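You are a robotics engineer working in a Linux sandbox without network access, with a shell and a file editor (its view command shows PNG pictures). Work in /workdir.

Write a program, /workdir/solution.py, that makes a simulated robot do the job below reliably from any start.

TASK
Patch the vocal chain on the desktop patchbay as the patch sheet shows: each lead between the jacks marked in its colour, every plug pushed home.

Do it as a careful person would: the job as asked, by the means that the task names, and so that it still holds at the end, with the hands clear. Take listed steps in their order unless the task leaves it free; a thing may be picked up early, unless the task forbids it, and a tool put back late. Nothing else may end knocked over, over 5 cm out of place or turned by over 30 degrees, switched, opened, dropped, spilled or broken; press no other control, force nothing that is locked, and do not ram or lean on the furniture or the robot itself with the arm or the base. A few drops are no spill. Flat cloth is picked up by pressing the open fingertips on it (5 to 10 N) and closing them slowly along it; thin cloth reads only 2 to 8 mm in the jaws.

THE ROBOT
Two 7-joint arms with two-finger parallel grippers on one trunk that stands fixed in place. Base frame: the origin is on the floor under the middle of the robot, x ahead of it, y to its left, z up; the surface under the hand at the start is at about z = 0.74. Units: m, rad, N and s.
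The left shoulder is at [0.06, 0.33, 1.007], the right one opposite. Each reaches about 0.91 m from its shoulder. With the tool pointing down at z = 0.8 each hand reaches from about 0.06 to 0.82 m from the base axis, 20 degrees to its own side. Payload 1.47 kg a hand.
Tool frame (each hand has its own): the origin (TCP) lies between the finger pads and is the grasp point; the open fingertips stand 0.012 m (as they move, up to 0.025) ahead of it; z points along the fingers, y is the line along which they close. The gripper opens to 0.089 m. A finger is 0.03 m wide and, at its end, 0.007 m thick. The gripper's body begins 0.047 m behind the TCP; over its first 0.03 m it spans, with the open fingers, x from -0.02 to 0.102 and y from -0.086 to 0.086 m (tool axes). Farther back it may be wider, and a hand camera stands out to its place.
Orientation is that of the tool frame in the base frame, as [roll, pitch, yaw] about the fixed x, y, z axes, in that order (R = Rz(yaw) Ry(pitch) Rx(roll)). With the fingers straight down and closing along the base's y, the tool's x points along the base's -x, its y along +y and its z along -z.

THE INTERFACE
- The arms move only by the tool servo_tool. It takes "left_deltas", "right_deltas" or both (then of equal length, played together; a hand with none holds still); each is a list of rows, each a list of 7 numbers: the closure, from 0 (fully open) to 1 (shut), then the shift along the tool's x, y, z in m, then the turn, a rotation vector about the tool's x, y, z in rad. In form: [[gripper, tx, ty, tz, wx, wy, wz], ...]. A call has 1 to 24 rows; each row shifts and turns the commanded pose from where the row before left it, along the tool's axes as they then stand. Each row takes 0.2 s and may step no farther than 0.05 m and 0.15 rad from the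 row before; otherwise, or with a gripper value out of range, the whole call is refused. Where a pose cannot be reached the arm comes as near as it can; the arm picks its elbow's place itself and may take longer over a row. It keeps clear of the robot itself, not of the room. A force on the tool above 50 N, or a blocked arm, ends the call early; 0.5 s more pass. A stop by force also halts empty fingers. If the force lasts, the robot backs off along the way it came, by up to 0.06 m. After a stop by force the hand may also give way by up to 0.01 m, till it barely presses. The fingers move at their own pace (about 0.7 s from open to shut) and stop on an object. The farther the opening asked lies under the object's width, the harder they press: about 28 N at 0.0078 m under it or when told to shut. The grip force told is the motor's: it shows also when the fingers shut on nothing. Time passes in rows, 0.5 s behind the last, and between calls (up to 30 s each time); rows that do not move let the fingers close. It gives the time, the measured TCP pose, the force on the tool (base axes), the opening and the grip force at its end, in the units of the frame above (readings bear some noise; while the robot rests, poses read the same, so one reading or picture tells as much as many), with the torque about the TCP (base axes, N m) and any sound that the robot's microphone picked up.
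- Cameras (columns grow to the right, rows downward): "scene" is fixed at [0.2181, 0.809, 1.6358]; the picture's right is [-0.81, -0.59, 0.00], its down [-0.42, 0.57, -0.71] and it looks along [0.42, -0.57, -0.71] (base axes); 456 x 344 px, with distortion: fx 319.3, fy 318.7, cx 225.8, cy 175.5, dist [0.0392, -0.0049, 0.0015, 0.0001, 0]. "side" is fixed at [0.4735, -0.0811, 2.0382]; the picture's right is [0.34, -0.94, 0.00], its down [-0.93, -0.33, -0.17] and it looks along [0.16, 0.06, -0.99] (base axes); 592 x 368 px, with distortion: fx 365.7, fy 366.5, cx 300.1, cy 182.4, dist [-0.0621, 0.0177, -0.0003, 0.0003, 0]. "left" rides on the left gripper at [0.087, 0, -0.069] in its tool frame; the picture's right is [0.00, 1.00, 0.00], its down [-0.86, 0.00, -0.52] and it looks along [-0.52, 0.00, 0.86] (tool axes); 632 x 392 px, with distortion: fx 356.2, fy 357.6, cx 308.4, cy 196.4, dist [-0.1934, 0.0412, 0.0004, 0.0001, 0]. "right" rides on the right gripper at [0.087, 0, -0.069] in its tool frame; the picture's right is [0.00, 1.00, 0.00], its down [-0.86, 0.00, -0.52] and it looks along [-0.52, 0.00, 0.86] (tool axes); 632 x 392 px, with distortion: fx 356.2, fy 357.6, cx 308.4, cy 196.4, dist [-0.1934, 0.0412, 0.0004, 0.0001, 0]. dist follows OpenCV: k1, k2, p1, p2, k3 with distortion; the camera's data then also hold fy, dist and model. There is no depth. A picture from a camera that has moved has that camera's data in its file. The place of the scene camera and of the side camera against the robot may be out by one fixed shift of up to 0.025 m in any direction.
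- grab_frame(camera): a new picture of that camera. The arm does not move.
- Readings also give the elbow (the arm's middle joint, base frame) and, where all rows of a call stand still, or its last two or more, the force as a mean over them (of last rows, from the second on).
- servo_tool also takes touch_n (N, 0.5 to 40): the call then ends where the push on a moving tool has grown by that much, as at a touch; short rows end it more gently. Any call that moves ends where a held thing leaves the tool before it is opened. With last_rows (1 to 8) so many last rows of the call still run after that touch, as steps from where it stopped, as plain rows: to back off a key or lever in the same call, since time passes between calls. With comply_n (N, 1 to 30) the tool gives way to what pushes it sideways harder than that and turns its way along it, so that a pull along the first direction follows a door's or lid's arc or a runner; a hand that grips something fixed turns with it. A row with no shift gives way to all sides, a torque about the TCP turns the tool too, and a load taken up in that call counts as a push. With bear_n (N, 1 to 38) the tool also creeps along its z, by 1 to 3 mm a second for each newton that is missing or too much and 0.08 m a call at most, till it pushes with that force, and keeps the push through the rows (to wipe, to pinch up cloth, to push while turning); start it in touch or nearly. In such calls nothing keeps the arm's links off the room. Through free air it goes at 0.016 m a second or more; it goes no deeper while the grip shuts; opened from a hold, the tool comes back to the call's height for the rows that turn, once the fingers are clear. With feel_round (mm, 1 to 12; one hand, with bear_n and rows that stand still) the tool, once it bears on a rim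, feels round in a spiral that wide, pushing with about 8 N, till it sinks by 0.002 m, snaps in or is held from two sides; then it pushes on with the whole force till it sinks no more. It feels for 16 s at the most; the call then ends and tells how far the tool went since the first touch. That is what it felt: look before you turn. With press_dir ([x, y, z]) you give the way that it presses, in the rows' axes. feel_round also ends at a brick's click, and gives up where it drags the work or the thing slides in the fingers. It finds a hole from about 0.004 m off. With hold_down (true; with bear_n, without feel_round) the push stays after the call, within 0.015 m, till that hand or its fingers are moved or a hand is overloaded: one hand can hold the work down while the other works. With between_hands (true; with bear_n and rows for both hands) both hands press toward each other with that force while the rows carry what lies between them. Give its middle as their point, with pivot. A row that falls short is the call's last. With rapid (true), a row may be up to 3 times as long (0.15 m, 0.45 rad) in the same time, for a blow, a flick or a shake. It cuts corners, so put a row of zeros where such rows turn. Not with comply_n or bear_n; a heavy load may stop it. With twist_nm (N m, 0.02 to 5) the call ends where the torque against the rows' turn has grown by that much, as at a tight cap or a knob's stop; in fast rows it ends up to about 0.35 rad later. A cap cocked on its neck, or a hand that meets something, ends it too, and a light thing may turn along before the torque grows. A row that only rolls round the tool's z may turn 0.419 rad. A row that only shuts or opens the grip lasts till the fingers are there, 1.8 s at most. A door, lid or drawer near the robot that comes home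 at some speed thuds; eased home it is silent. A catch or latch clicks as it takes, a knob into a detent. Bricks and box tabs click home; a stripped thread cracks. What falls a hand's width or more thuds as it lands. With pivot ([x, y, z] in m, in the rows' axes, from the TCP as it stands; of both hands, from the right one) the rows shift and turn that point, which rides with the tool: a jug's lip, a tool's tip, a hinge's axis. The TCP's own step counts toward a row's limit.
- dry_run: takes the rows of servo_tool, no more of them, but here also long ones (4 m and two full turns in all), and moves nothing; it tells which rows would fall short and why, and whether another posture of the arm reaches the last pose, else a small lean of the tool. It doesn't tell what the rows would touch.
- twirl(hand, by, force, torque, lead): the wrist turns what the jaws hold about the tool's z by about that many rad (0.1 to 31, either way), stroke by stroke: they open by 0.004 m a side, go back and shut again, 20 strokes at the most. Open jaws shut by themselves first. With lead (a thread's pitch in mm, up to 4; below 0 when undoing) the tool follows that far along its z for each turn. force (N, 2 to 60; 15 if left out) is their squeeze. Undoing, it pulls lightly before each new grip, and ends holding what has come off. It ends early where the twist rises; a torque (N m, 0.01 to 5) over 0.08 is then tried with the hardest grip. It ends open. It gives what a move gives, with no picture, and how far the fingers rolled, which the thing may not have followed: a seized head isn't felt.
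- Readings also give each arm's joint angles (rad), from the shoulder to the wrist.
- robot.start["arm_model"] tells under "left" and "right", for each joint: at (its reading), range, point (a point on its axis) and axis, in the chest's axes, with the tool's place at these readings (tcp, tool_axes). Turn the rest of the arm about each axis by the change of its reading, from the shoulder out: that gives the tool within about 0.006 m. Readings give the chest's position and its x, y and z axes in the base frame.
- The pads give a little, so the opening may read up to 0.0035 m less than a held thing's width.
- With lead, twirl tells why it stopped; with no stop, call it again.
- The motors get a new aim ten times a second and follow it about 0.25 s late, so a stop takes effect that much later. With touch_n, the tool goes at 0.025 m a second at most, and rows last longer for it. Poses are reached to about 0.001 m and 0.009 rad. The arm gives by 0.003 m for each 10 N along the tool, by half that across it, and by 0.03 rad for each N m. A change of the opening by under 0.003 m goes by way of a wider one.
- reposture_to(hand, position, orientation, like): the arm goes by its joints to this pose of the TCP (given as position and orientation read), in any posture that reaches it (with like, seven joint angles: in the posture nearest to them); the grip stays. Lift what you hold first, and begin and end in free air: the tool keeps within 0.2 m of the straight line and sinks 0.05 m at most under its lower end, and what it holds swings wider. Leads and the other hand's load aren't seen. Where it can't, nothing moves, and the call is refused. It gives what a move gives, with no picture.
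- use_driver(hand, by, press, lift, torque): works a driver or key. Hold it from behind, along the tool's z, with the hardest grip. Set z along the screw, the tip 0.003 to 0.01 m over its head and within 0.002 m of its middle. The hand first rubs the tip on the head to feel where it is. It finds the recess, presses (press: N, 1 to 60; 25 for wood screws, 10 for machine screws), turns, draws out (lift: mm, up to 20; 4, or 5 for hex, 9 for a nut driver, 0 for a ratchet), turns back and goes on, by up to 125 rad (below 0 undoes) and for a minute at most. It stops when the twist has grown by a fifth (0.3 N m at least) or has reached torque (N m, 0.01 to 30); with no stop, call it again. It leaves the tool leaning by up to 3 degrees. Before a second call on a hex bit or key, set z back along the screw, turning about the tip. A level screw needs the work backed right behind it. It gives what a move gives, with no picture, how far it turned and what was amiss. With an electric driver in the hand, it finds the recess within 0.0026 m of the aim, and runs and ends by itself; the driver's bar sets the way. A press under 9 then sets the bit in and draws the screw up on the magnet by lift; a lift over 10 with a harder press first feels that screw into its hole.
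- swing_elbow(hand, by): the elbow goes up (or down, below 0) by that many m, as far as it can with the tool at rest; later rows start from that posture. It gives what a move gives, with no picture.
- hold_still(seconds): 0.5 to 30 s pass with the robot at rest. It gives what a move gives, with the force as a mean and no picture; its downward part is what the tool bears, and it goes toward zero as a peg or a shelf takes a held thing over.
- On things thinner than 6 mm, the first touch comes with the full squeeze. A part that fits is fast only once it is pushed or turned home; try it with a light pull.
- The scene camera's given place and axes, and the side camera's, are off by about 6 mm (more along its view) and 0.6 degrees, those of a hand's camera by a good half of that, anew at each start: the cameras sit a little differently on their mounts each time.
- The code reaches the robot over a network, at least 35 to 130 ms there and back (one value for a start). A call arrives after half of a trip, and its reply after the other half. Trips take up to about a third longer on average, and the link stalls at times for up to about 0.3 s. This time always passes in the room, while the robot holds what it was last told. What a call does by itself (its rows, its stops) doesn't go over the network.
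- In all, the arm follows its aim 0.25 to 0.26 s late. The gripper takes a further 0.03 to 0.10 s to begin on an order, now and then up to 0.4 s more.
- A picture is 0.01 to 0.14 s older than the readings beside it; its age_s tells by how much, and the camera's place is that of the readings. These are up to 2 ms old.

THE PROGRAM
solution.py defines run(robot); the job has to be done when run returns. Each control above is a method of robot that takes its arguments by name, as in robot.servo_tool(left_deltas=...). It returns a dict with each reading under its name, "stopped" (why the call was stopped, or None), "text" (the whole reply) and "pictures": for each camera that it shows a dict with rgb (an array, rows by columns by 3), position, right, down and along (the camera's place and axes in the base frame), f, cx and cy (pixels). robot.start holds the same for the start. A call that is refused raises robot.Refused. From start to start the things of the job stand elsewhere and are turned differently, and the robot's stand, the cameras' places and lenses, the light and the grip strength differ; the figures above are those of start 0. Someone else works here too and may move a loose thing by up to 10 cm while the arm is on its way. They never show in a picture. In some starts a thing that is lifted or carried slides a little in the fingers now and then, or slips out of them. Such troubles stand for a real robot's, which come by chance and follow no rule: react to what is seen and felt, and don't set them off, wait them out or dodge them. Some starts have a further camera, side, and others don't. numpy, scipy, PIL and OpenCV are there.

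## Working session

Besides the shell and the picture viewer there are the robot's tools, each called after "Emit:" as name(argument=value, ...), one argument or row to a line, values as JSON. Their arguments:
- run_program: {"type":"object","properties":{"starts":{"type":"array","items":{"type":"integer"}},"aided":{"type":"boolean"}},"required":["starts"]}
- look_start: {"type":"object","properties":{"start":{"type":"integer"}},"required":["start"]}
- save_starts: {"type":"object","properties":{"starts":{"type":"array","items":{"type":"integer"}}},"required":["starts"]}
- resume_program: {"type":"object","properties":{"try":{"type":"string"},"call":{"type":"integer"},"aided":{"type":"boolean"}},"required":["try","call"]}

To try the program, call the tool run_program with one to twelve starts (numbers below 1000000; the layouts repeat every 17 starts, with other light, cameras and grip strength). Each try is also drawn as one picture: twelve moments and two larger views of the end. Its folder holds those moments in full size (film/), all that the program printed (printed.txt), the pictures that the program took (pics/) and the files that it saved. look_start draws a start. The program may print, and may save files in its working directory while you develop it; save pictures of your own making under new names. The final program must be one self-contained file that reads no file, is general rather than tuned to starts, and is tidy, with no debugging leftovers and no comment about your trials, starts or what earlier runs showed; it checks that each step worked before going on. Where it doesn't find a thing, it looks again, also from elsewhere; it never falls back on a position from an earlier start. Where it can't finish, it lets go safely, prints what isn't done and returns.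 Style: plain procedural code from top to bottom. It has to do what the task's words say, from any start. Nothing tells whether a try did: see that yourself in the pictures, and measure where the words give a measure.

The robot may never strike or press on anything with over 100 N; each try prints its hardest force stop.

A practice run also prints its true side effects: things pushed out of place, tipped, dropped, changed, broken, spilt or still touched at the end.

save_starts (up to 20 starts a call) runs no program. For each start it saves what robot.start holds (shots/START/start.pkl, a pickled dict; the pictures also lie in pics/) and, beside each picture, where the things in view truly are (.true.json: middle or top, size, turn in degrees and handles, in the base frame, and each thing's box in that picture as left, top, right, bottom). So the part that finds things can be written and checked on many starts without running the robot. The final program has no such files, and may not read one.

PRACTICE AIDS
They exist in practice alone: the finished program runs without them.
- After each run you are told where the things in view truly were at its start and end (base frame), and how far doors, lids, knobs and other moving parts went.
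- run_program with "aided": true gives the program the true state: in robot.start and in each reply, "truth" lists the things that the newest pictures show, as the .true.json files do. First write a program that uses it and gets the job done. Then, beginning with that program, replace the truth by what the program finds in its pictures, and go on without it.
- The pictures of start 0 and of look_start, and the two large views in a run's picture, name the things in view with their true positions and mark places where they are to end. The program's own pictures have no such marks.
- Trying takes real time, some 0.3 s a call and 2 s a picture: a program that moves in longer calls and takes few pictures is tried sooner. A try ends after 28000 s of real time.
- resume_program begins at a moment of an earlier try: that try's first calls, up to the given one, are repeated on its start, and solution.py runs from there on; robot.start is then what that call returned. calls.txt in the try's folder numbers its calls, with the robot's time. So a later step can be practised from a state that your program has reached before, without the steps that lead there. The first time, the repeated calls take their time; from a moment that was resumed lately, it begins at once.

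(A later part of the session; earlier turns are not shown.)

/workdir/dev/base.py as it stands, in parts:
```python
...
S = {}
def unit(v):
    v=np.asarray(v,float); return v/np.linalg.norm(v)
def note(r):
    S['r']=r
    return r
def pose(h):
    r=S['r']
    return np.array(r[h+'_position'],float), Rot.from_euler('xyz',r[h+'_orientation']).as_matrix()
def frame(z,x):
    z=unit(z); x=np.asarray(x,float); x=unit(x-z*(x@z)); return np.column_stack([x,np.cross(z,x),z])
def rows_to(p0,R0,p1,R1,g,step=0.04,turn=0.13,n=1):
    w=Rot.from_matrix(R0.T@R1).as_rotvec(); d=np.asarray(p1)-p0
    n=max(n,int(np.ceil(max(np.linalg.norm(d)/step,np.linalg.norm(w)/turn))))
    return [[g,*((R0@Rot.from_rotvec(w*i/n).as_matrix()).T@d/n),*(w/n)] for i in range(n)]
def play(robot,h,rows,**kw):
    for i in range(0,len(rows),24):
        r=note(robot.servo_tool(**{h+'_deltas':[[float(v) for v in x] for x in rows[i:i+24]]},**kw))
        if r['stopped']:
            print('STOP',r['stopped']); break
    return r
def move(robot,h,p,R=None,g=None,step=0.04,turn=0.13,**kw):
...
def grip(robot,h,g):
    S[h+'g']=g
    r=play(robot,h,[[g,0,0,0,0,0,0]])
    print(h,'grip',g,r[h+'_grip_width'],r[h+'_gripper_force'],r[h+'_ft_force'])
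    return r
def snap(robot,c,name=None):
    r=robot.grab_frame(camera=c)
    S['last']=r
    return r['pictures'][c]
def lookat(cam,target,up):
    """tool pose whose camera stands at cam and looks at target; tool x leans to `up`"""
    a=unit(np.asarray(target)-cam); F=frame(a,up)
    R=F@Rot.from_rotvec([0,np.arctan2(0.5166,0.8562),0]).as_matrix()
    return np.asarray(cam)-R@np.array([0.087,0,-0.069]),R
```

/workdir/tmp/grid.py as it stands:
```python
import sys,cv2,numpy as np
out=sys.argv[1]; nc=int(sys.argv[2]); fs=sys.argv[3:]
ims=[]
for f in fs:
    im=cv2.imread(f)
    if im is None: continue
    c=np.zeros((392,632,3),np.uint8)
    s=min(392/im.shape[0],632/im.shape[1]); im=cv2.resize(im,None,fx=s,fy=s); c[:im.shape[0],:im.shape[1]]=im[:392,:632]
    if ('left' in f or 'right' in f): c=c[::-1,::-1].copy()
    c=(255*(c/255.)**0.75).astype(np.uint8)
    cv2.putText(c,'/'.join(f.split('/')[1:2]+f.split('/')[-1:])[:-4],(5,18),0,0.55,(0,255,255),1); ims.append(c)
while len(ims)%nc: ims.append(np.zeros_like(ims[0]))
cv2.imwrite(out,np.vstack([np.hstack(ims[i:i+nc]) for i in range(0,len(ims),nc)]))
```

View /workdir/tmp/g.png

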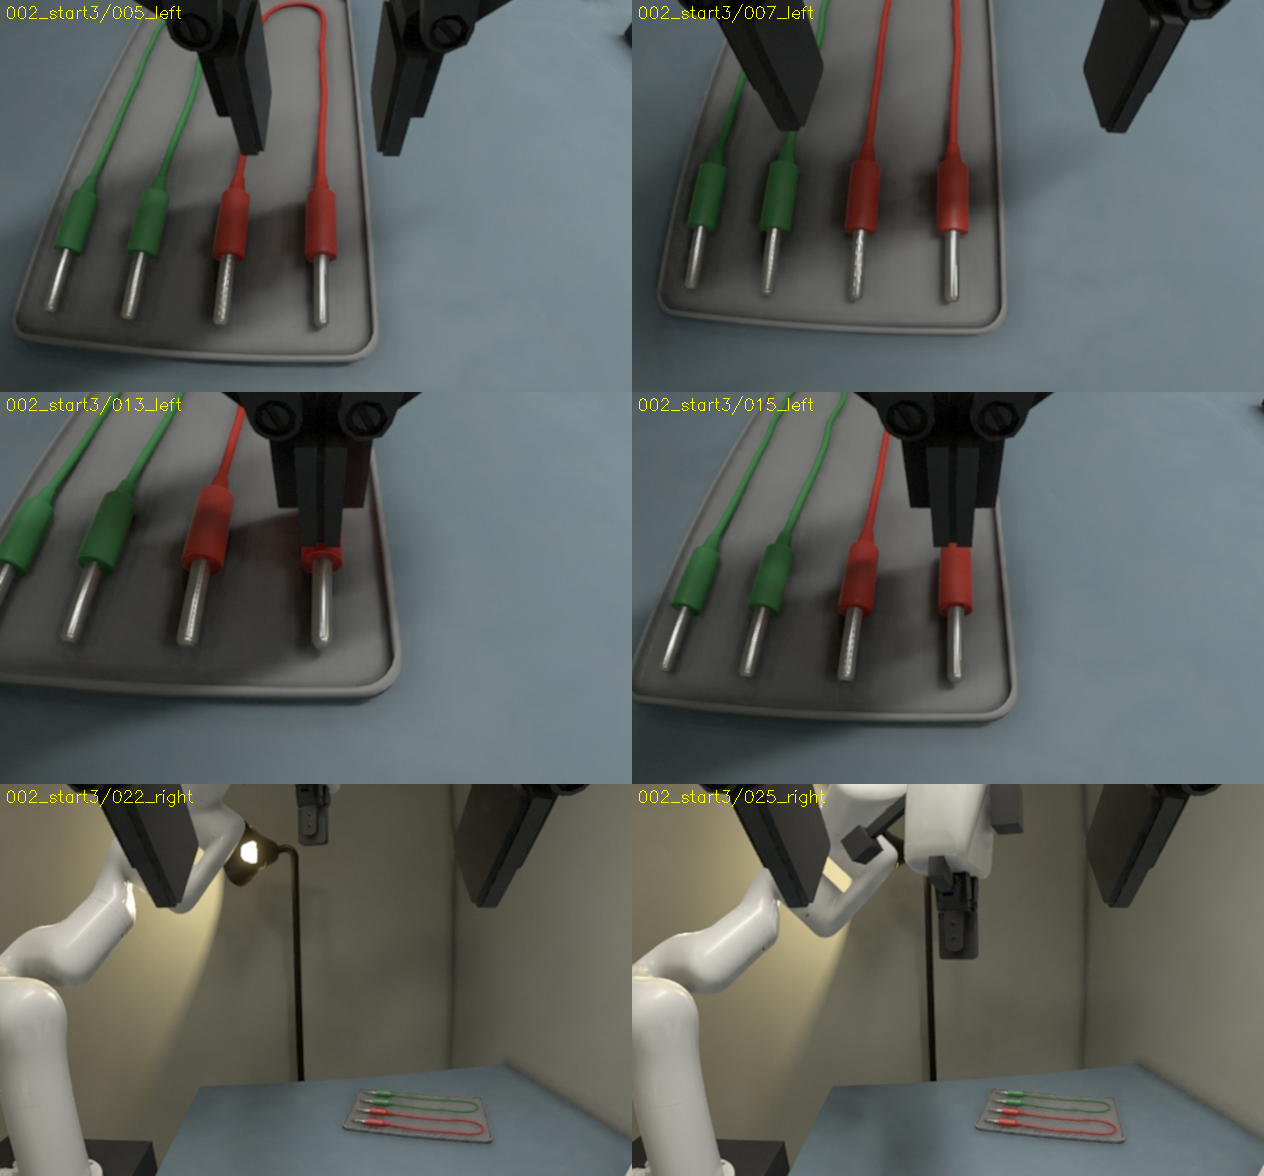

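```bash
cd /workdir; cat >> dev/base.py <<'E'
def fk(h,q,full=False):
    m=S['model'][h]; R=np.eye(3); t=np.zeros(3); P=[];A=[]
    for a,p,qi,q0 in zip(m['axis'],m['point'],q,m['at']):
        a=unit(a); p=np.array(p)
        P.append(R@p+t); A.append(R@a)
        Ri=Rot.from_rotvec(a*(qi-q0)).as_matrix()
        t=t+R@(p-Ri@p); R=R@Ri
    c=S['chest']
    out=(R@np.array(m['tcp'])+t+c, R@np.array(m['tool_axes']).T)
    return out+(np.array(P)+c,np.array(A)) if full else out
def ik(h,p,R,q,rest=None,it=60):
    lim=np.array(S['model'][h]['range']); q=np.array(q,float)
    for i in range(it):
        pp,RR,P,A=fk(h,q,True)
        e=np.r_[p-pp,0.3*Rot.from_matrix(R@RR.T).as_rotvec()]
        J=np.vstack([np.cross(A,pp-P).T,0.3*A.T])
        Ji=J.T@np.linalg.inv(J@J.T+1e-4*np.eye(6))
        dq=Ji@e
        if rest is not None and i<it-10: dq+=0.3*(np.eye(7)-Ji@J)@(rest(q))
        dq*=min(1,0.4/np.abs(dq).max())
        q=np.clip(q+dq,lim[:,0]+0.03,lim[:,1]-0.03)
    return q,np.linalg.norm(e)
def flat(q):
    return np.array([0,0,-q[2],0,-q[4]*0,0,0])
def seed(h,p,R,wind=0):
    sh=np.array([0.06,0.33 if h=='left' else -0.33]); az=np.arctan2(p[1]-sh[1],p[0]-sh[0])
    s=1 if h=='left' else -1
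    hx=R[:,0]+0*R[:,2]
    rel=np.arctan2(hx[1],hx[0])-az
    rel=(rel-wind+np.pi)%(2*np.pi)+wind-np.pi
    return np.array([-s*az,-0.4,0,1.8,0,1.4,np.clip(s*rel,-3,3)])
def init(start):
    note(start); S['model']=start['arm_model']; S['chest']=np.array(start['chest position'])
def goto(robot,h,p,R,wind=0):
    q,e=ik(h,p,R,seed(h,p,R,wind),flat)
    r=note(robot.reposture_to(hand=h,position=[float(v) for v in p],orientation=[float(v) for v in Rot.from_matrix(R).as_euler('xyz')],like=[float(v) for v in q]))
    print('goto',h,r['t'],np.round(q,2),round(e,4),'->',r[h+'_joint angles'],r[h+'_position'],r['stopped'])
    return r
E
cat > tmp/k.py <<'E'
exec(open('dev/base.py').read())
d=pickle.load(open('shots/3/start.pkl','rb')); init(d)
np.set_printoptions(precision=3,suppress=True,linewidth=150)
print(fk('left',[1.838, -1.475, -1.15, 1.744, -1.391, 1.967, -3.063]))
for h in ['left','right']:
    print(h); 
    for x in fk(h,[0,-0.4,0,1.8,0,1.4,0],True): print(x)
    for x in fk(h,[0.3,-0.4,0,1.8,0,1.4,0.5],True)[:2]: print(x)
E
python3 tmp/k.py
```

```text
(array([0.559, 0.479, 0.954]), array([[-0.914,  0.406, -0.002],
       [ 0.406,  0.914,  0.   ],
       [ 0.002, -0.001, -1.   ]]))
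left
[0.473 0.33  1.225]
[[ 0.942  0.     0.335]
 [ 0.    -1.    -0.   ]
 [ 0.335  0.    -0.942]]
[[ 0.06   0.33   1.007]
 [ 0.06   0.33   1.007]
 [-0.054  0.33   1.277]
 [-0.006  0.33   1.297]
 [ 0.319  0.33   1.432]
 [ 0.319  0.33   1.432]
 [ 0.423  0.33   1.366]]
[[ 0.     0.    -1.   ]
 [ 0.     1.     0.   ]
 [ 0.389 -0.    -0.921]
 [ 0.     1.    -0.   ]
 [-0.985 -0.    -0.17 ]
 [-0.     1.    -0.   ]
 [-0.335  0.     0.942]]
[0.454 0.208 1.225]
[[ 0.932  0.172  0.32 ]
 [ 0.214 -0.972 -0.099]
 [ 0.294  0.161 -0.942]]
right
[ 0.473 -0.33   1.225]
[[ 0.942  0.     0.335]
 [ 0.    -1.     0.   ]
 [ 0.335 -0.    -0.942]]
[[ 0.06  -0.33   1.007]
 [ 0.06  -0.33   1.007]
 [-0.054 -0.33   1.277]
 [-0.006 -0.33   1.297]
 [ 0.319 -0.33   1.432]
 [ 0.319 -0.33   1.432]
 [ 0.423 -0.33   1.366]]
[[ 0.     0.     1.   ]
 [ 0.     1.     0.   ]
 [-0.389 -0.     0.921]
 [ 0.     1.     0.   ]
 [ 0.985 -0.     0.17 ]
 [ 0.     1.     0.   ]
 [ 0.335  0.    -0.942]]
[ 0.455 -0.208  1.225]
[[ 0.932 -0.172  0.32 ]
 [-0.214 -0.972  0.099]
 [ 0.294 -0.161 -0.942]]
```

```bash
cd /workdir; cat > dev/exp2.py <<'E'
def truth(name):
    return [t for t in S['last']['truth'] if t['name']==name]
def run(robot):
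    init(robot.start); S['last']=robot.start
    pl=sorted(truth('red patch plug'),key=lambda t:t['centre'][1])[0]
    c=np.array(pl['centre']); a=np.radians(pl['yaw']-90); tip=np.array([np.cos(a),np.sin(a),0])
    R=frame([0,0,-1],-tip)
    g=c-0.009*tip
    goto(robot,'left',g+[0,0,0.2],R)
    snap(robot,'left')
    move(robot,'left',g+[0,0,0.04],R,g=0.72)
    snap(robot,'left')
    r=move(robot,'left',g+[0,0,0.0],R,touch_n=3)
    p,_=pose('left')
    move(robot,'left',p+[0,0,0.002],R)
    grip(robot,'left',1)
    snap(robot,'left')
    p,R2=lookat(np.array([0.42,-0.15,1.0]),[0.45,0.3,0.95],[0,0,1])
    goto(robot,'right',p,R2)
    for pt in [g+[0,0,0.08],g+[-0.02,0,0.2],[0.5,0.45,1.1],[0.45,0.3,1.2],[0.45,0.2,1.2]]:
        move(robot,'left',pt,R,step=0.025)
        snap(robot,'right'); print(truth('red patch plug'))
    note(robot.hold_still(seconds=3)); snap(robot,'right');print(truth('red patch plug'))
    snap(robot,'scene')
    move(robot,'left',[0.38,0.25,1.2],R,step=0.025)
    move(robot,'left',[0.38,0.25,1.0],R,step=0.025); snap(robot,'right');print(truth('red patch plug'))
    R=frame([0,0,-1],[0,1,0])
    move(robot,'left',[0.40,0.15,0.85],R,step=0.025); snap(robot,'right');print(truth('red patch plug'))
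    move(robot,'left',[0.40,0.15,0.765],R,step=0.025); snap(robot,'right');print(truth('red patch plug'))
    grip(robot,'left',0.6)
    move(robot,'left',[0.40,0.15,0.95],R); snap(robot,'right');print(truth('red patch plug'))
    snap(robot,'left');snap(robot,'scene');snap(robot,'side')
E
cat dev/base.py dev/exp2.py > solution.py
```

```text
(no output)
```

Emit:
run_program(
  starts=[3],
  aided=true,
)

```text
start 3: the program crashed; ended at 9 s after 9 calls; force stops 0; side effects: pb red lead b is still touched; picture: runs/003_start3/film.png
truly, at the start (base frame, m): green patch lead middle [0.713, 0.526, 0.747]; green patch plug middle [0.608, 0.593, 0.751], turned -113.0 degrees; green patch plug middle [0.592, 0.556, 0.751], turned -114.0 degrees; red patch lead middle [0.68, 0.45, 0.747]; red patch plug middle [0.575, 0.518, 0.751], turned -113.0 degrees; red patch plug middle [0.559, 0.48, 0.751], turned -114.0 degrees; purple patch lead middle [0.777, -0.477, 0.747]; purple patch plug middle [0.659, -0.438, 0.751], turned -99.0 degrees; purple patch plug middle [0.652, -0.478, 0.751], turned -99.0 degrees; yellow patch lead middle [0.764, -0.558, 0.747]; yellow patch plug middle [0.646, -0.519, 0.751], turned -99.0 degrees; yellow patch plug middle [0.64, -0.559, 0.751], turned -99.0 degrees; desktop patchbay middle [0.546, 0.002, 0.767], turned -101.0 degrees
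truly, at the end (base frame, m): green patch lead middle [0.714, 0.526, 0.747]; green patch plug middle [0.609, 0.593, 0.751], turned -113.0 degrees; green patch plug middle [0.592, 0.556, 0.751], turned -114.0 degrees; red patch lead middle [0.681, 0.45, 0.747]; red patch plug middle [0.576, 0.518, 0.751], turned -114.0 degrees; red patch plug middle [0.559, 0.48, 0.751], turned -114.0 degrees; purple patch lead middle [0.777, -0.477, 0.747]; purple patch plug middle [0.659, -0.438, 0.751], turned -99.0 degrees; purple patch plug middle [0.652, -0.478, 0.751], turned -99.0 degrees; yellow patch lead middle [0.764, -0.558, 0.747]; yellow patch plug middle [0.646, -0.519, 0.751], turned -99.0 degrees; yellow patch plug middle [0.64, -0.559, 0.751], turned -99.0 degrees; grey lead tray middle [0.663, 0.503, 0.744], turned -113.0 degrees; desktop patchbay middle [0.546, 0.002, 0.767], turned -101.0 degrees; floor lamp middle [0.415, 0.87, 0.692], turned 90.0 degrees
goto left 3.0 [-0.28  0.21 -0.    1.83  0.    1.1  -0.7 ] 0.0 -> [-0.237, 0.209, -0.047, 1.827, 0.01, 1.108, -0.707] [0.5674, 0.4765, 0.9515] None
left t 4.8 at [0.5671 0.476  0.7891] err [-0.1 -0.3 -1.9] rot 0.002 F [-0.4, 0.5, -0.4] w 0.0247 q [-0.283, 0.442, 0.003, 2.005, -0.002, 0.693, -0.7]
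STOP stopped in row 1 (left hand): the force on the tool changed by as much as was asked; the commanded pose now lies on the row's line, as far along as the tool got
left t 6.7 at [0.5679 0.4767 0.7691] err [ 0.7  0.4 18.1] rot 0.002 F [1.2, -0.3, 1.2] w 0.0247 q [-0.284, 0.487, 0.003, 2.005, -0.002, 0.648, -0.7]
left t 7.4 at [0.5676 0.4766 0.7714] err [-0.3 -0.1  0.3] rot 0.004 F [-1.2, -0.4, 0.0] w 0.0247 q [-0.284, 0.48, 0.003, 2.007, -0.002, 0.651, -0.7]
left grip 1 0.014 25.0 [-0.8, 0.0, 0.0]
Traceback (most recent call last):
  File "solution.py", line 103, in run
    goto(robot,'right',p,R2)
    ~~~~^^^^^^^^^^^^^^^^^^^^
  File "solution.py", line 82, in goto
    r=note(robot.reposture_to(hand=h,position=[float(v) for v in p],orientation=[float(v) for v in Rot.from_matrix(R).as_euler('xyz')],like=[float(v) for v in q]))
           ~~~~~~~~~~~~~~~~~~^^^^^^^^^^^^^^^^^^^^^^^^^^^^^^^^^^^^^^^^^^^^^^^^^^^^^^^^^^^^^^^^^^^^^^^^^^^^^^^^^^^^^^^^^^^^^^^^^^^^^^^^^^^^^^^^^^^^^^^^^^^^^^^^^^^^^
Refused: it found no way there; nothing moved
```

```bash
cd /workdir; cat >> dev/base.py <<'E'
def wrap(a): return (a+np.pi)%(2*np.pi)-np.pi
def azim(h,p): return np.arctan2(p[1]-(0.33 if h=='left' else -0.33),p[0]-0.06)
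def orient(yaw,tilt=0.0):
    """tool x (camera side) toward yaw; tilt>0 swings the fingers toward yaw"""
    d=np.array([np.cos(yaw),np.sin(yaw),0])
    z=np.sin(tilt)*d-np.cos(tilt)*np.array([0,0,1.0])
    y=np.cross([0,0,-1.0],d)
    return np.column_stack([np.cross(y,z),y,z])
def yaw_tilt(h):
    p,R=pose(h); yaw=np.arctan2(R[0,1],-R[1,1]); d=np.array([np.cos(yaw),np.sin(yaw),0])
    guess=azim(h,p)+(1 if h=='left' else -1)*S['r'][h+'_joint angles'][6]
    return guess+wrap(yaw-guess),np.arctan2(R[:,2]@d,-R[2,2])
def go(robot,h,p,yaw,tilt=0.0,g=None,step=0.04,turn=0.13,raw=False,**kw):
    p=np.asarray(p,float)
    p0,R0=pose(h); y0,t0=yaw_tilt(h)
    if not raw: yaw=azim(h,p)+wrap(yaw-azim(h,p))
    if g is None: g=S.get(h+'g',0.0)
    S[h+'g']=g
    n=int(np.ceil(max(1e-6,np.linalg.norm(p-p0)/step,np.hypot(yaw-y0,tilt-t0)/turn)))
    rows=[];pa,Ra=p0,R0
    for i in range(1,n+1):
        pb=p0+(p-p0)*i/n; Rb=orient(y0+(yaw-y0)*i/n,t0+(tilt-t0)*i/n)
        rows+=rows_to(pa,Ra,pb,Rb,g,0.049,0.149); pa,Ra=pb,Rb
    r=play(robot,h,rows,**kw)
    p1,R1=pose(h)
    print(h,'t',r['t'],'at',p1,'err',np.round((p1-p)*1000,1),'rot',round(np.linalg.norm(Rot.from_matrix(R1.T@Ra).as_rotvec()),3),'F',r[h+'_ft_force'],'w',r[h+'_grip_width'],'q',r[h+'_joint angles'])
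    return r
E
cat > dev/exp2.py <<'E'
def truth(name):
    return [(t['centre'],t['yaw'],t['tilt']) for t in S['last']['truth'] if t['name']==name]
def run(robot):
    init(robot.start); S['last']=robot.start
    pl=sorted(truth('red patch plug'),key=lambda t:t[0][1])[0]
    c=np.array(pl[0]); a=np.radians(pl[1]-90); tip=np.array([np.cos(a),np.sin(a),0])
    R=frame([0,0,-1],-tip)
    g=c-0.009*tip
    go(robot,'left',g+[0,0,0.2],a+np.pi)
    snap(robot,'left')
    move(robot,'left',g+[0,0,0.02],R,g=0.72)
    grip(robot,'left',1)
    snap(robot,'left')
    go(robot,'right',[0.42,-0.1,0.95],np.pi/2,np.radians(115))
    for pt in [g+[0,0,0.08],g+[-0.02,0,0.2],[0.5,0.45,1.1],[0.45,0.3,1.2],[0.45,0.2,1.2]]:
        move(robot,'left',pt,R,step=0.025)
        snap(robot,'right'); print(truth('red patch plug'))
    note(robot.hold_still(seconds=3)); snap(robot,'right');print(truth('red patch plug'))
    snap(robot,'scene')
    move(robot,'left',[0.38,0.25,1.2],R,step=0.025)
    move(robot,'left',[0.38,0.25,1.0],R,step=0.025); snap(robot,'right');print(truth('red patch plug'))
    go(robot,'left',[0.40,0.2,0.85],np.pi/2,step=0.025); snap(robot,'right');print(truth('red patch plug'))
    move(robot,'left',[0.40,0.2,0.769],step=0.025); snap(robot,'right');print(truth('red patch plug'))
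    grip(robot,'left',0.6)
    move(robot,'left',[0.40,0.2,0.95]); snap(robot,'right');print(truth('red patch plug'))
    snap(robot,'left');snap(robot,'scene');snap(robot,'side')
E
cat dev/base.py dev/exp2.py > solution.py
```

```text
(no output)
```

Emit:
run_program(
  starts=[3],
  aided=true,
)

```text
start 3: the program ran to its end; ended at 36 s after 32 calls; force stops 0; side effects: none; picture: runs/004_start3/film.png
truly, at the start (base frame, m): green patch lead middle [0.713, 0.526, 0.747]; green patch plug middle [0.608, 0.593, 0.751], turned -113.0 degrees; green patch plug middle [0.592, 0.556, 0.751], turned -114.0 degrees; red patch lead middle [0.68, 0.45, 0.747]; red patch plug middle [0.575, 0.518, 0.751], turned -113.0 degrees; red patch plug middle [0.559, 0.48, 0.751], turned -114.0 degrees; purple patch lead middle [0.777, -0.477, 0.747]; purple patch plug middle [0.659, -0.438, 0.751], turned -99.0 degrees; purple patch plug middle [0.652, -0.478, 0.751], turned -99.0 degrees; yellow patch lead middle [0.764, -0.558, 0.747]; yellow patch plug middle [0.646, -0.519, 0.751], turned -99.0 degrees; yellow patch plug middle [0.64, -0.559, 0.751], turned -99.0 degrees; desktop patchbay middle [0.546, 0.002, 0.767], turned -101.0 degrees
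truly, at the end (base frame, m): green patch lead middle [0.716, 0.528, 0.747]; green patch plug middle [0.611, 0.596, 0.751], turned -114.0 degrees; green patch plug middle [0.595, 0.559, 0.751], turned -114.0 degrees; red patch lead middle [0.544, 0.237, 0.744]; red patch plug middle [0.601, 0.391, 0.747], turned 167.0 degrees; red patch plug middle [0.388, 0.191, 0.747], turned -57.0 degrees; purple patch lead middle [0.777, -0.477, 0.747]; purple patch plug middle [0.659, -0.438, 0.751], turned -99.0 degrees; purple patch plug middle [0.652, -0.478, 0.751], turned -99.0 degrees; yellow patch lead middle [0.764, -0.558, 0.747]; yellow patch plug middle [0.646, -0.519, 0.751], turned -99.0 degrees; yellow patch plug middle [0.64, -0.559, 0.751], turned -99.0 degrees; desktop patchbay middle [0.546, 0.002, 0.767], turned -101.0 degrees; patch sheet middle [0.823, -0.075, 0.873], turned -82.0 degrees
 1.993, 0.335, 0.691, -0.935]
left grip 1 0.0141 24.7 [1.3, -1.2, 3.2]
right t 12.1 at [ 0.4198 -0.1001  0.9498] err [-0.2 -0.1 -0.2] rot 0.002 F [-0.3, 0.2, -0.3] w 0.0887 q [0.628, 0.688, -0.698, 2.405, 1.836, 2.395, -2.852]
left t 13.2 at [0.5672 0.4769 0.8307] err [-0.   0.6 -0.3] rot 0.005 F [-0.4, 0.2, -0.2] w 0.0141 q [0.155, 0.405, -0.469, 1.979, 0.244, 0.812, -0.874]
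[([0.579, 0.523, 0.751], -114.0, 90), ([0.559, 0.481, 0.809], -114.0, 90)]
left t 15.0 at [0.547  0.4754 0.9503] err [-0.2 -0.9 -0.7] rot 0.003 F [-0.2, -0.3, -0.2] w 0.0141 q [0.195, 0.162, -0.515, 1.916, 0.087, 1.086, -0.77]
[([0.579, 0.534, 0.751], -135.0, 90), ([0.539, 0.479, 0.929], -114.0, 90)]
left t 17.1 at [0.5002 0.4501 1.0998] err [ 0.2  0.1 -0.2] rot 0.003 F [-0.6, -0.8, -0.5] w 0.0141 q [0.227, -0.079, -0.469, 1.737, -0.035, 1.477, -0.656]
[([0.584, 0.496, 0.77], 108.0, 45), ([0.492, 0.454, 1.078], -114.0, 90)]
left t 19.3 at [0.4496 0.3    1.1996] err [-0.4  0.  -0.4] rot 0.002 F [0.2, 0.3, 0.5] w 0.0141 q [0.353, -0.204, -0.229, 1.576, -0.045, 1.766, -0.297]
[([0.541, 0.306, 0.81], 71.0, 7), ([0.441, 0.304, 1.178], -114.0, 90)]
left t 20.9 at [0.4504 0.2    1.2017] err [0.4 0.  1.7] rot 0.002 F [0.2, -1.1, -1.2] w 0.0141 q [0.428, -0.126, -0.094, 1.494, -0.01, 1.773, -0.086]
[([0.533, 0.165, 0.81], 67.0, 1), ([0.442, 0.204, 1.18], -114.0, 90)]
[([0.525, 0.175, 0.808], 67.0, 3), ([0.442, 0.204, 1.18], -114.0, 90)]
left t 26.1 at [0.3796 0.2497 1.1985] err [-0.4 -0.3 -1.5] rot 0.005 F [-1.1, -0.8, -0.8] w 0.0141 q [0.49, -0.41, -0.164, 1.759, -0.068, 1.782, -0.099]
left t 28.2 at [0.38   0.2502 1.0006] err [0.  0.2 0.6] rot 0.004 F [-0.3, 0.0, -0.1] w 0.0141 q [0.452, -0.513, -0.173, 2.416, -0.091, 1.23, -0.093]
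[([0.547, 0.267, 0.748], 108.0, 82), ([0.372, 0.254, 0.979], -114.0, 90)]
left t 32.1 at [0.4    0.2013 0.8499] err [ 0.   1.3 -0.1] rot 0.007 F [1.2, 0.7, 0.5] w 0.0141 q [0.157, -0.168, 0.206, 2.59, 0.056, 0.714, 1.895]
[([0.608, 0.345, 0.747], -55.0, 90), ([0.4, 0.193, 0.828], 0.0, 90)]
left t 33.5 at [0.3995 0.1994 0.7695] err [-0.5 -0.6  0.5] rot 0.009 F [-0.3, -0.5, -0.5] w 0.0141 q [0.148, 0.08, 0.213, 2.63, -0.042, 0.438, 1.974]
[([0.602, 0.39, 0.747], 161.0, 90), ([0.399, 0.191, 0.748], 0.0, 90)]
left grip 0.6 0.036 0.8 [0.0, 0.5, 0.8]
left t 36.2 at [0.3992 0.202  0.9496] err [-0.8  2.  -0.4] rot 0.002 F [0.0, -0.1, -0.5] w 0.0355 q [0.199, -0.344, 0.15, 2.433, 0.058, 1.052, 1.888]
[([0.601, 0.391, 0.747], 167.0, 90), ([0.388, 0.191, 0.747], -57.0, 90)]
```

```bash
cd /workdir; P=runs/004_start3/pics; ls $P/*.png; sed -i "s/if ('left' in f or 'right' in f): /if ('left' in f or 'right' in f) and 'ROT' in __import__('os').environ: /" tmp/grid.py; python3 tmp/grid.py tmp/g.png 3 $(ls $P/*.png | grep -v 000_)
```

```text
runs/004_start3/pics/000_left.png
runs/004_start3/pics/000_right.png
runs/004_start3/pics/000_scene.png
runs/004_start3/pics/000_side.png
runs/004_start3/pics/002_left.png
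runs/004_start3/pics/006_left.png
runs/004_start3/pics/010_right.png
runs/004_start3/pics/012_right.png
runs/004_start3/pics/015_right.png
runs/004_start3/pics/017_right.png
runs/004_start3/pics/019_right.png
runs/004_start3/pics/022_right.png
runs/004_start3/pics/023_scene.png
runs/004_start3/pics/026_right.png
runs/004_start3/pics/029_right.png
runs/004_start3/pics/031_right.png
runs/004_start3/pics/034_right.png
runs/004_start3/pics/035_left.png
runs/004_start3/pics/036_scene.png
runs/004_start3/pics/037_side.png
```

View /workdir/tmp/g.png

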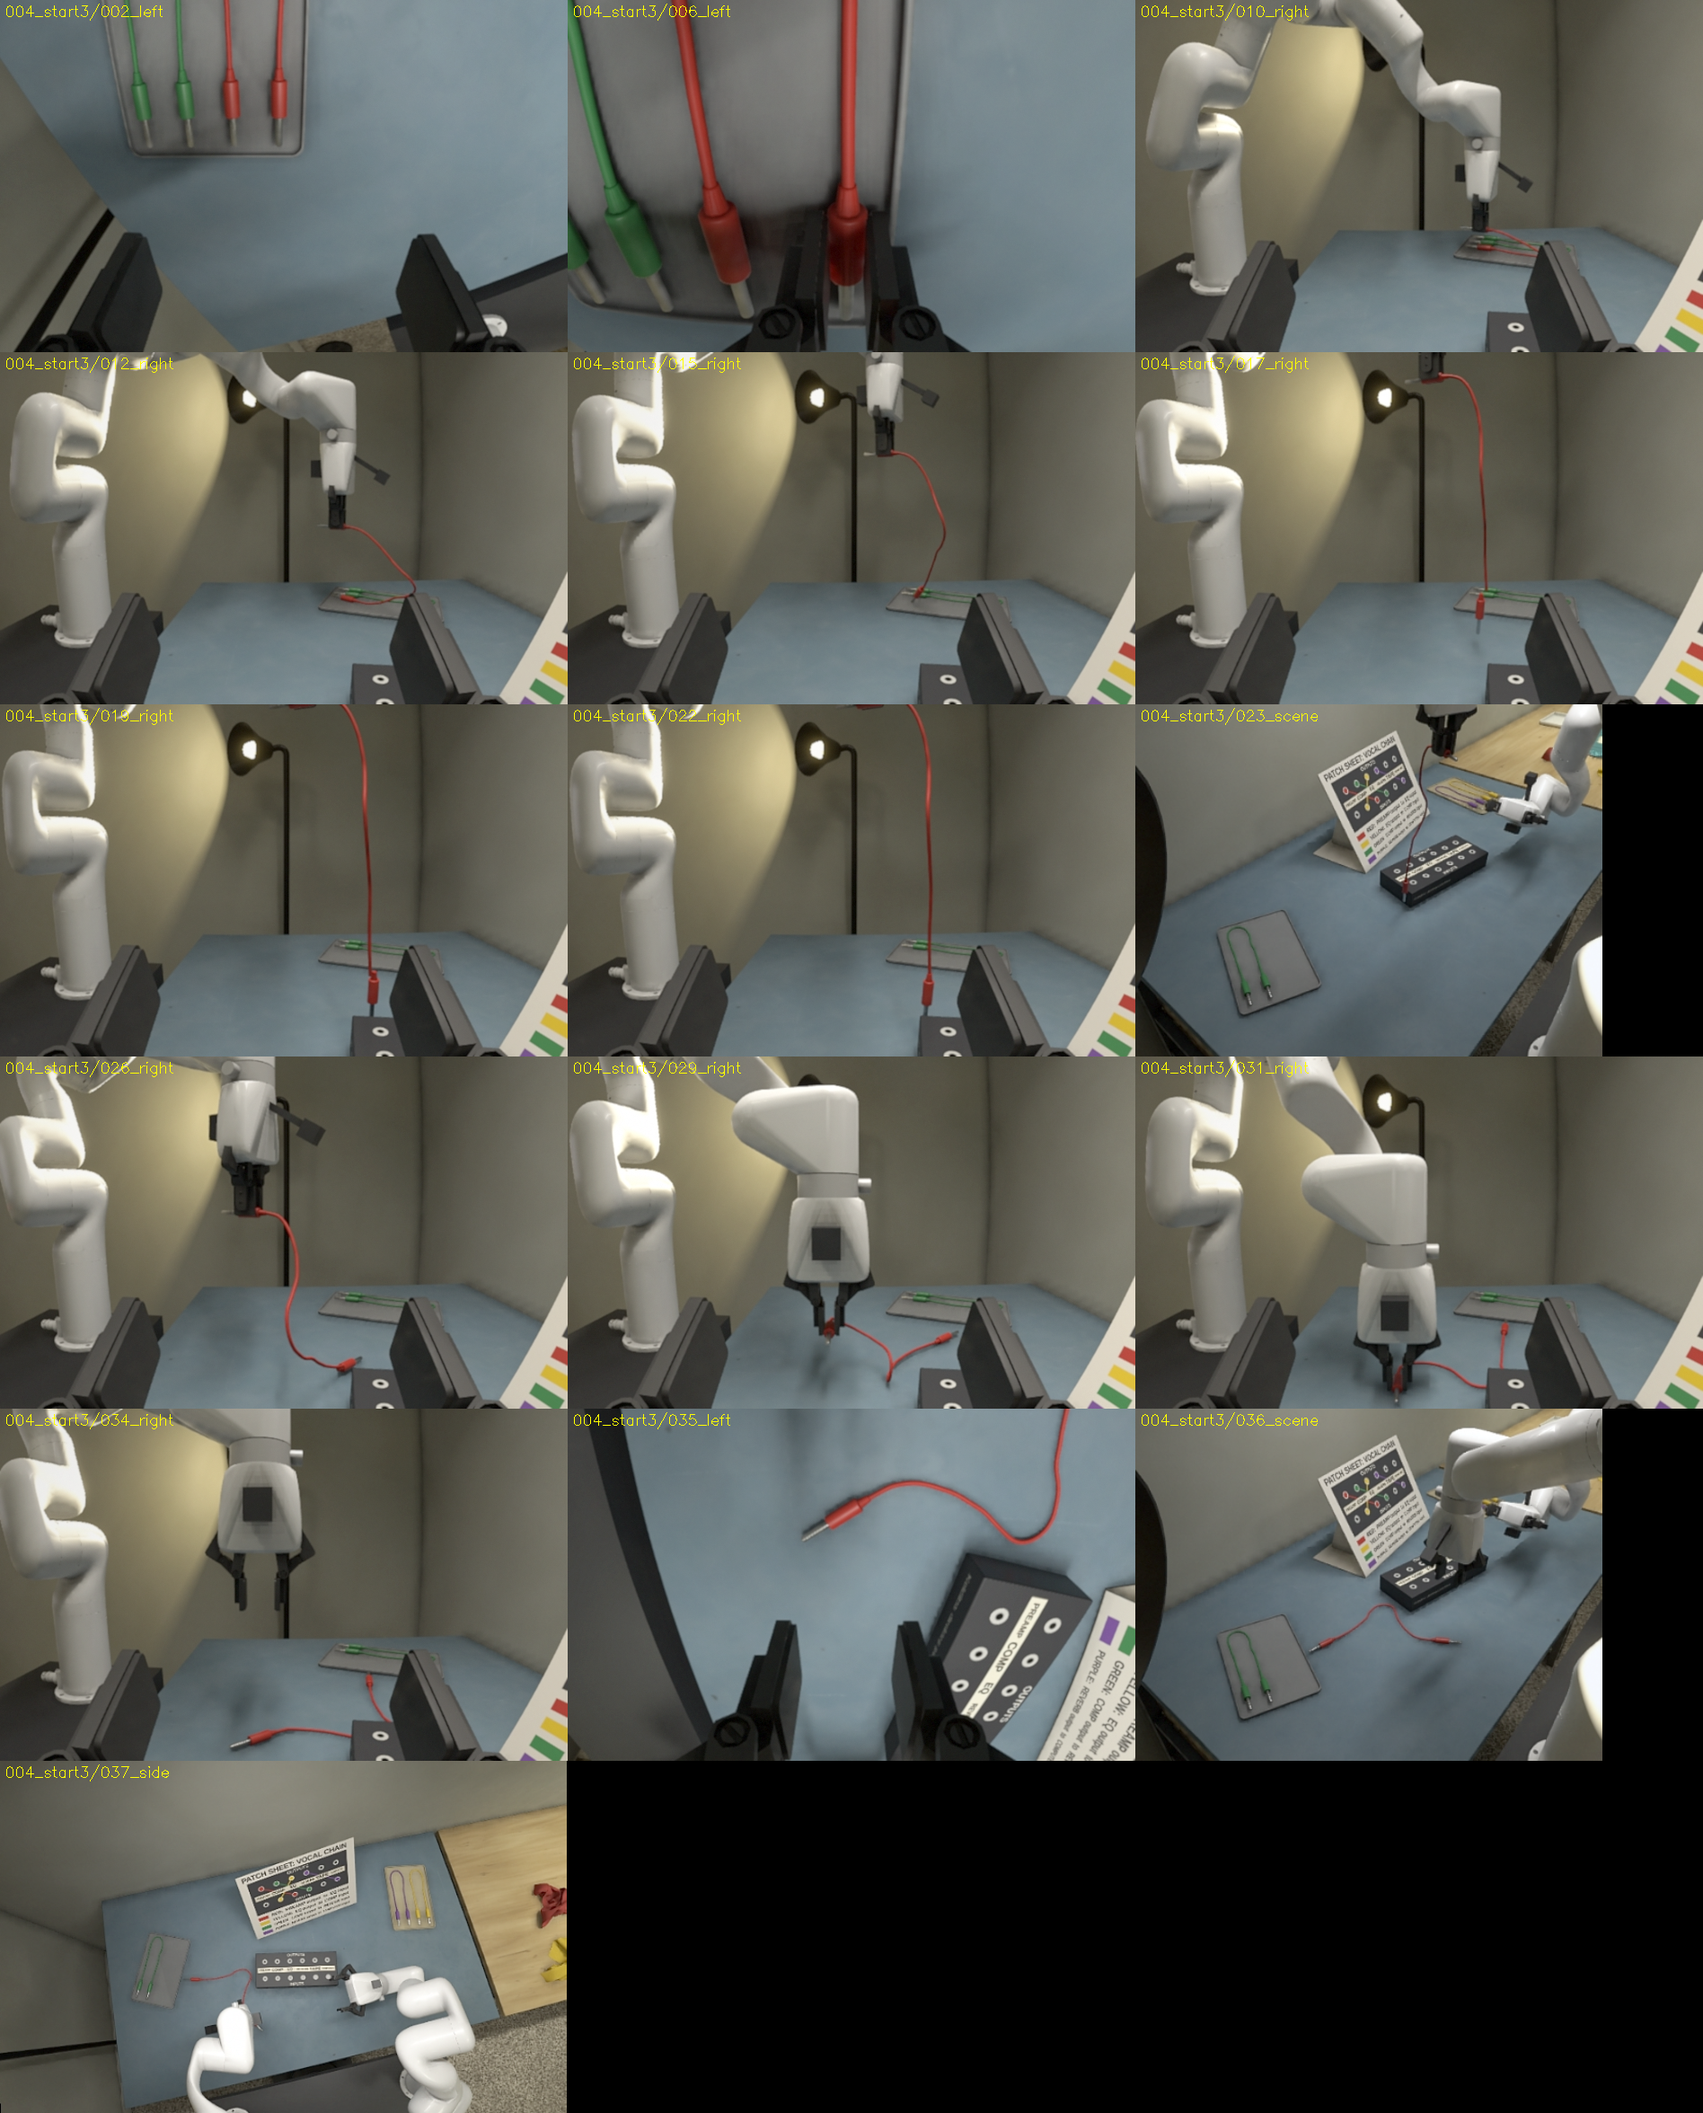

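```bash
cd /workdir; cat >> dev/base.py <<'E'
def Kd(c): return np.array([[c['f'],0,c['cx']],[0,c['fy'],c['cy']],[0,0,1.0]]),np.array(c['dist'],float)
def project(c,P):
    X=(np.asarray(P,float)-c['position'])@np.column_stack([c['right'],c['down'],c['along']])
    z=np.maximum(X[...,2],1e-4); x=X[...,0]/z; y=X[...,1]/z; r2=x*x+y*y; k1,k2,p1,p2,k3=c['dist']
    s=1+r2*(k1+r2*(k2+r2*k3))
    return np.stack([c['f']*(x*s+2*p1*x*y+p2*(r2+2*x*x))+c['cx'],c['fy']*(y*s+p1*(r2+2*y*y)+2*p2*x*y)+c['cy']],-1)
def topview(c,z,x0,x1,y0,y1,res):
    X,Y=np.meshgrid(np.arange(x0,x1,res),np.arange(y0,y1,res),indexing='ij')
    uv=project(c,np.stack([X,Y,np.full_like(X,z)],-1)).astype(np.float32)
    return cv2.remap(c['rgb'],uv[...,0],uv[...,1],cv2.INTER_LINEAR)
E
cat > tmp/j.py <<'E'
exec(open('dev/base.py').read())
np.set_printoptions(precision=4,suppress=True,linewidth=150)
acc=[]
for s in range(17):
  d=pickle.load(open(f'shots/{s}/start.pkl','rb'))
  for h in ['left','right']:
    t=[x for x in json.load(open(f'shots/{s}/pics/000_{h}.true.json'))['things'] if x['name']=='desktop patchbay']
    if not t: continue
    t=t[0]; c=d['pictures'][h]; a=np.radians(t['yaw']); u=np.array([np.cos(a),np.sin(a),0]); v=np.array([-u[1],u[0],0])
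    U,V=np.meshgrid(np.arange(-0.17,0.17,0.0004),np.arange(0.08,-0.08,-0.0004))
    P=np.array(t['centre'])+[0,0,0.027]+U[...,None]*u+V[...,None]*v
    uv=project(c,P).astype(np.float32); acc.append(cv2.remap(c['rgb'],uv[...,0],uv[...,1],cv2.INTER_CUBIC))
m=np.median(acc,0).astype(np.uint8)
cv2.imwrite('tmp/z.png',np.vstack([m,acc[7]])[:,:,::-1])
g=cv2.GaussianBlur(m.mean(2),(0,0),10)
from scipy import ndimage as ndi
pk=(g==ndi.maximum_filter(g,40))&(abs(abs(V)-0.033)<0.01)
print(np.c_[U[pk],V[pk]])
E
python3 tmp/j.py
```

```text
[[ 0.0692  0.03  ]
 [-0.0684  0.0296]
 [-0.114   0.0292]
 [-0.0228  0.0292]
 [ 0.1148  0.0292]
 [ 0.024   0.0288]
 [-0.17   -0.0316]
 [ 0.0692 -0.032 ]
 [-0.114  -0.0324]
 [-0.068  -0.0324]
 [-0.0224 -0.0324]
 [ 0.0232 -0.0324]
 [ 0.1152 -0.0324]
 [ 0.1696 -0.0388]]
```

View /workdir/tmp/z.png

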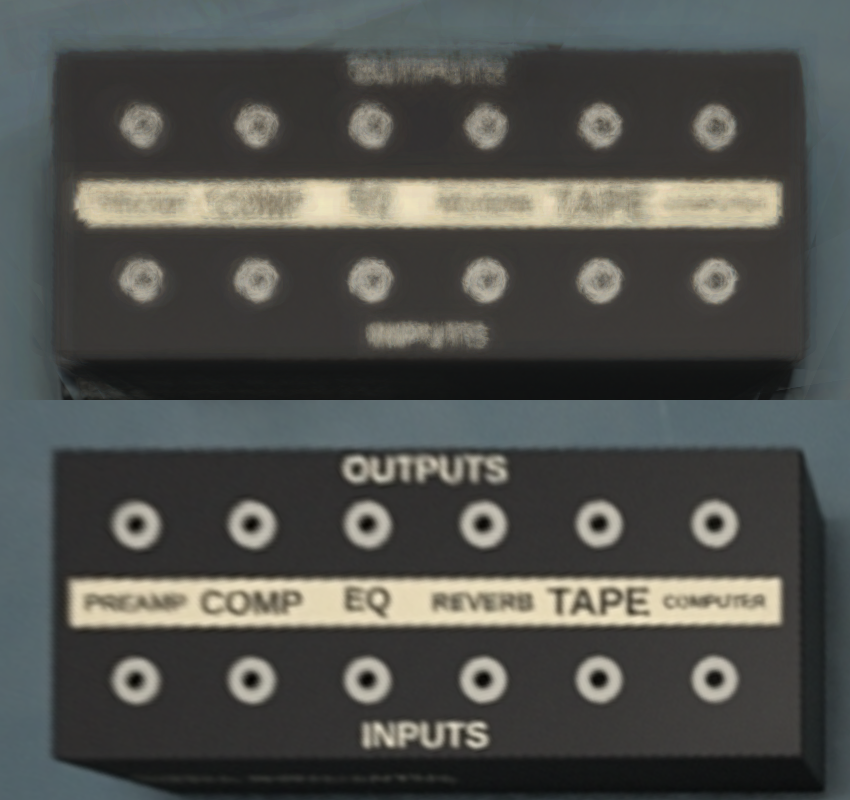

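```bash
cd /workdir; cat > dev/exp3.py <<'E'
D=np.radians
def truth(name):
    return [(np.array(t['centre']),D(t['yaw']-90),t['tilt']) for t in S['last']['truth'] if t['name']==name]
def dirv(a): return np.array([np.cos(a),np.sin(a),0])
UP=np.array([0,0,1.0])
def restage(robot,h,c,a,to,a2,flip):
    g=c-0.009*dirv(a)
    go(robot,h,g+0.15*UP,a+flip,g=0.72)
    go(robot,h,g+0.0195*UP,a+flip)
    grip(robot,h,1)
    go(robot,h,g+0.09*UP,a+flip)
    go(robot,h,np.r_[to,0.84],a2+flip,step=0.025)
    go(robot,h,np.r_[to,0.7675],a2+flip,step=0.025)
    grip(robot,h,0.6)
    go(robot,h,np.r_[to,0.92],a2+flip)
TH=D(60)
def tiltgrasp(robot,h,c,a):
    R=orient(a,TH)
    corner=np.array([-0.015,0,0.025])
    w=c-0.006*dirv(a); w[2]=0.7405
    p=w-R@corner
    go(robot,h,p+0.12*UP,a,TH,g=0.65)
    snap(robot,h)
    go(robot,h,p+0.02*UP,a,TH)
    r=go(robot,h,p-0.005*UP,a,TH,touch_n=3)
    q,_=pose(h); print('touch',q-p)
    go(robot,h,q+0.0015*UP,a,TH)
    snap(robot,h)
    grip(robot,h,1)
    snap(robot,h)
    q,R=pose(h)
    tip=R.T@(c+0.036*dirv(a)-q); print('tip in tool',tip)
    go(robot,h,q+0.1*UP,a,TH)
    return tip
def insert(robot,h,tip,jack,yaw):
    R=orient(yaw,TH-np.pi/2)
    p=jack-R@tip
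    go(robot,h,p+0.06*UP,yaw,TH-np.pi/2,step=0.025,turn=0.1)
    snap(robot,h); snap(robot,'scene'); snap(robot,'right' if h=='left' else 'left'); print(truth('red patch plug'),jack)
    go(robot,h,p+0.006*UP,yaw,TH-np.pi/2)
    snap(robot,h); snap(robot,'right' if h=='left' else 'left'); print(truth('red patch plug'),jack)
    for k in range(12):
        r=move(robot,h,p-0.003*k*UP,R,touch_n=15)
        print(r['text'].split('\n')[-1] if 'click' in r['text'] else '')
        if r['stopped']: break
    snap(robot,h); snap(robot,'right' if h=='left' else 'left'); print(truth('red patch plug'),jack)
    r=note(robot.servo_tool(**{h+'_deltas':[[1,0,0,0,0,0,0]]*3},bear_n=20,feel_round=4,press_dir=[float(v) for v in -R.T@UP]))
    print(r['text']); print(pose(h)[0]-p)
    snap(robot,h); snap(robot,'right' if h=='left' else 'left'); print(truth('red patch plug'),jack)
    grip(robot,h,0.65)
    q,R=pose(h)
    move(robot,h,q-0.05*R[:,2],R)
    move(robot,h,q-0.08*R[:,2]+0.12*UP,R)
    snap(robot,h); snap(robot,'scene'); snap(robot,'right' if h=='left' else 'left'); print(truth('red patch plug'),jack)
def run(robot):
    init(robot.start); S['last']=robot.start
    bc,ba,_=truth('desktop patchbay')[0]; u=dirv(ba+np.pi/2); v=np.cross(UP,u)
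    jack=lambda row,col: bc+0.027*UP+(col-3.5)*0.046*u+(0.031 if row=='O' else -0.031)*v
    c,a,_=sorted(truth('red patch plug'),key=lambda t:t[0][1])[0]
    go(robot,'right',[0.5,-0.16,0.87],np.pi/2,D(100))
    restage(robot,'left',c,a,[0.38,0.17],D(-90),np.pi)
    snap(robot,'left'); snap(robot,'scene'); print(truth('red patch plug'))
    c,a,_=sorted(truth('red patch plug'),key=lambda t:np.linalg.norm(t[0][:2]-[0.38,0.17]))[0]
    tip=tiltgrasp(robot,'left',c,a)
    snap(robot,'right')
    insert(robot,'left',tip,jack('O',1),D(180))
E
cat dev/base.py dev/exp3.py > solution.py
```

```text
(no output)
```

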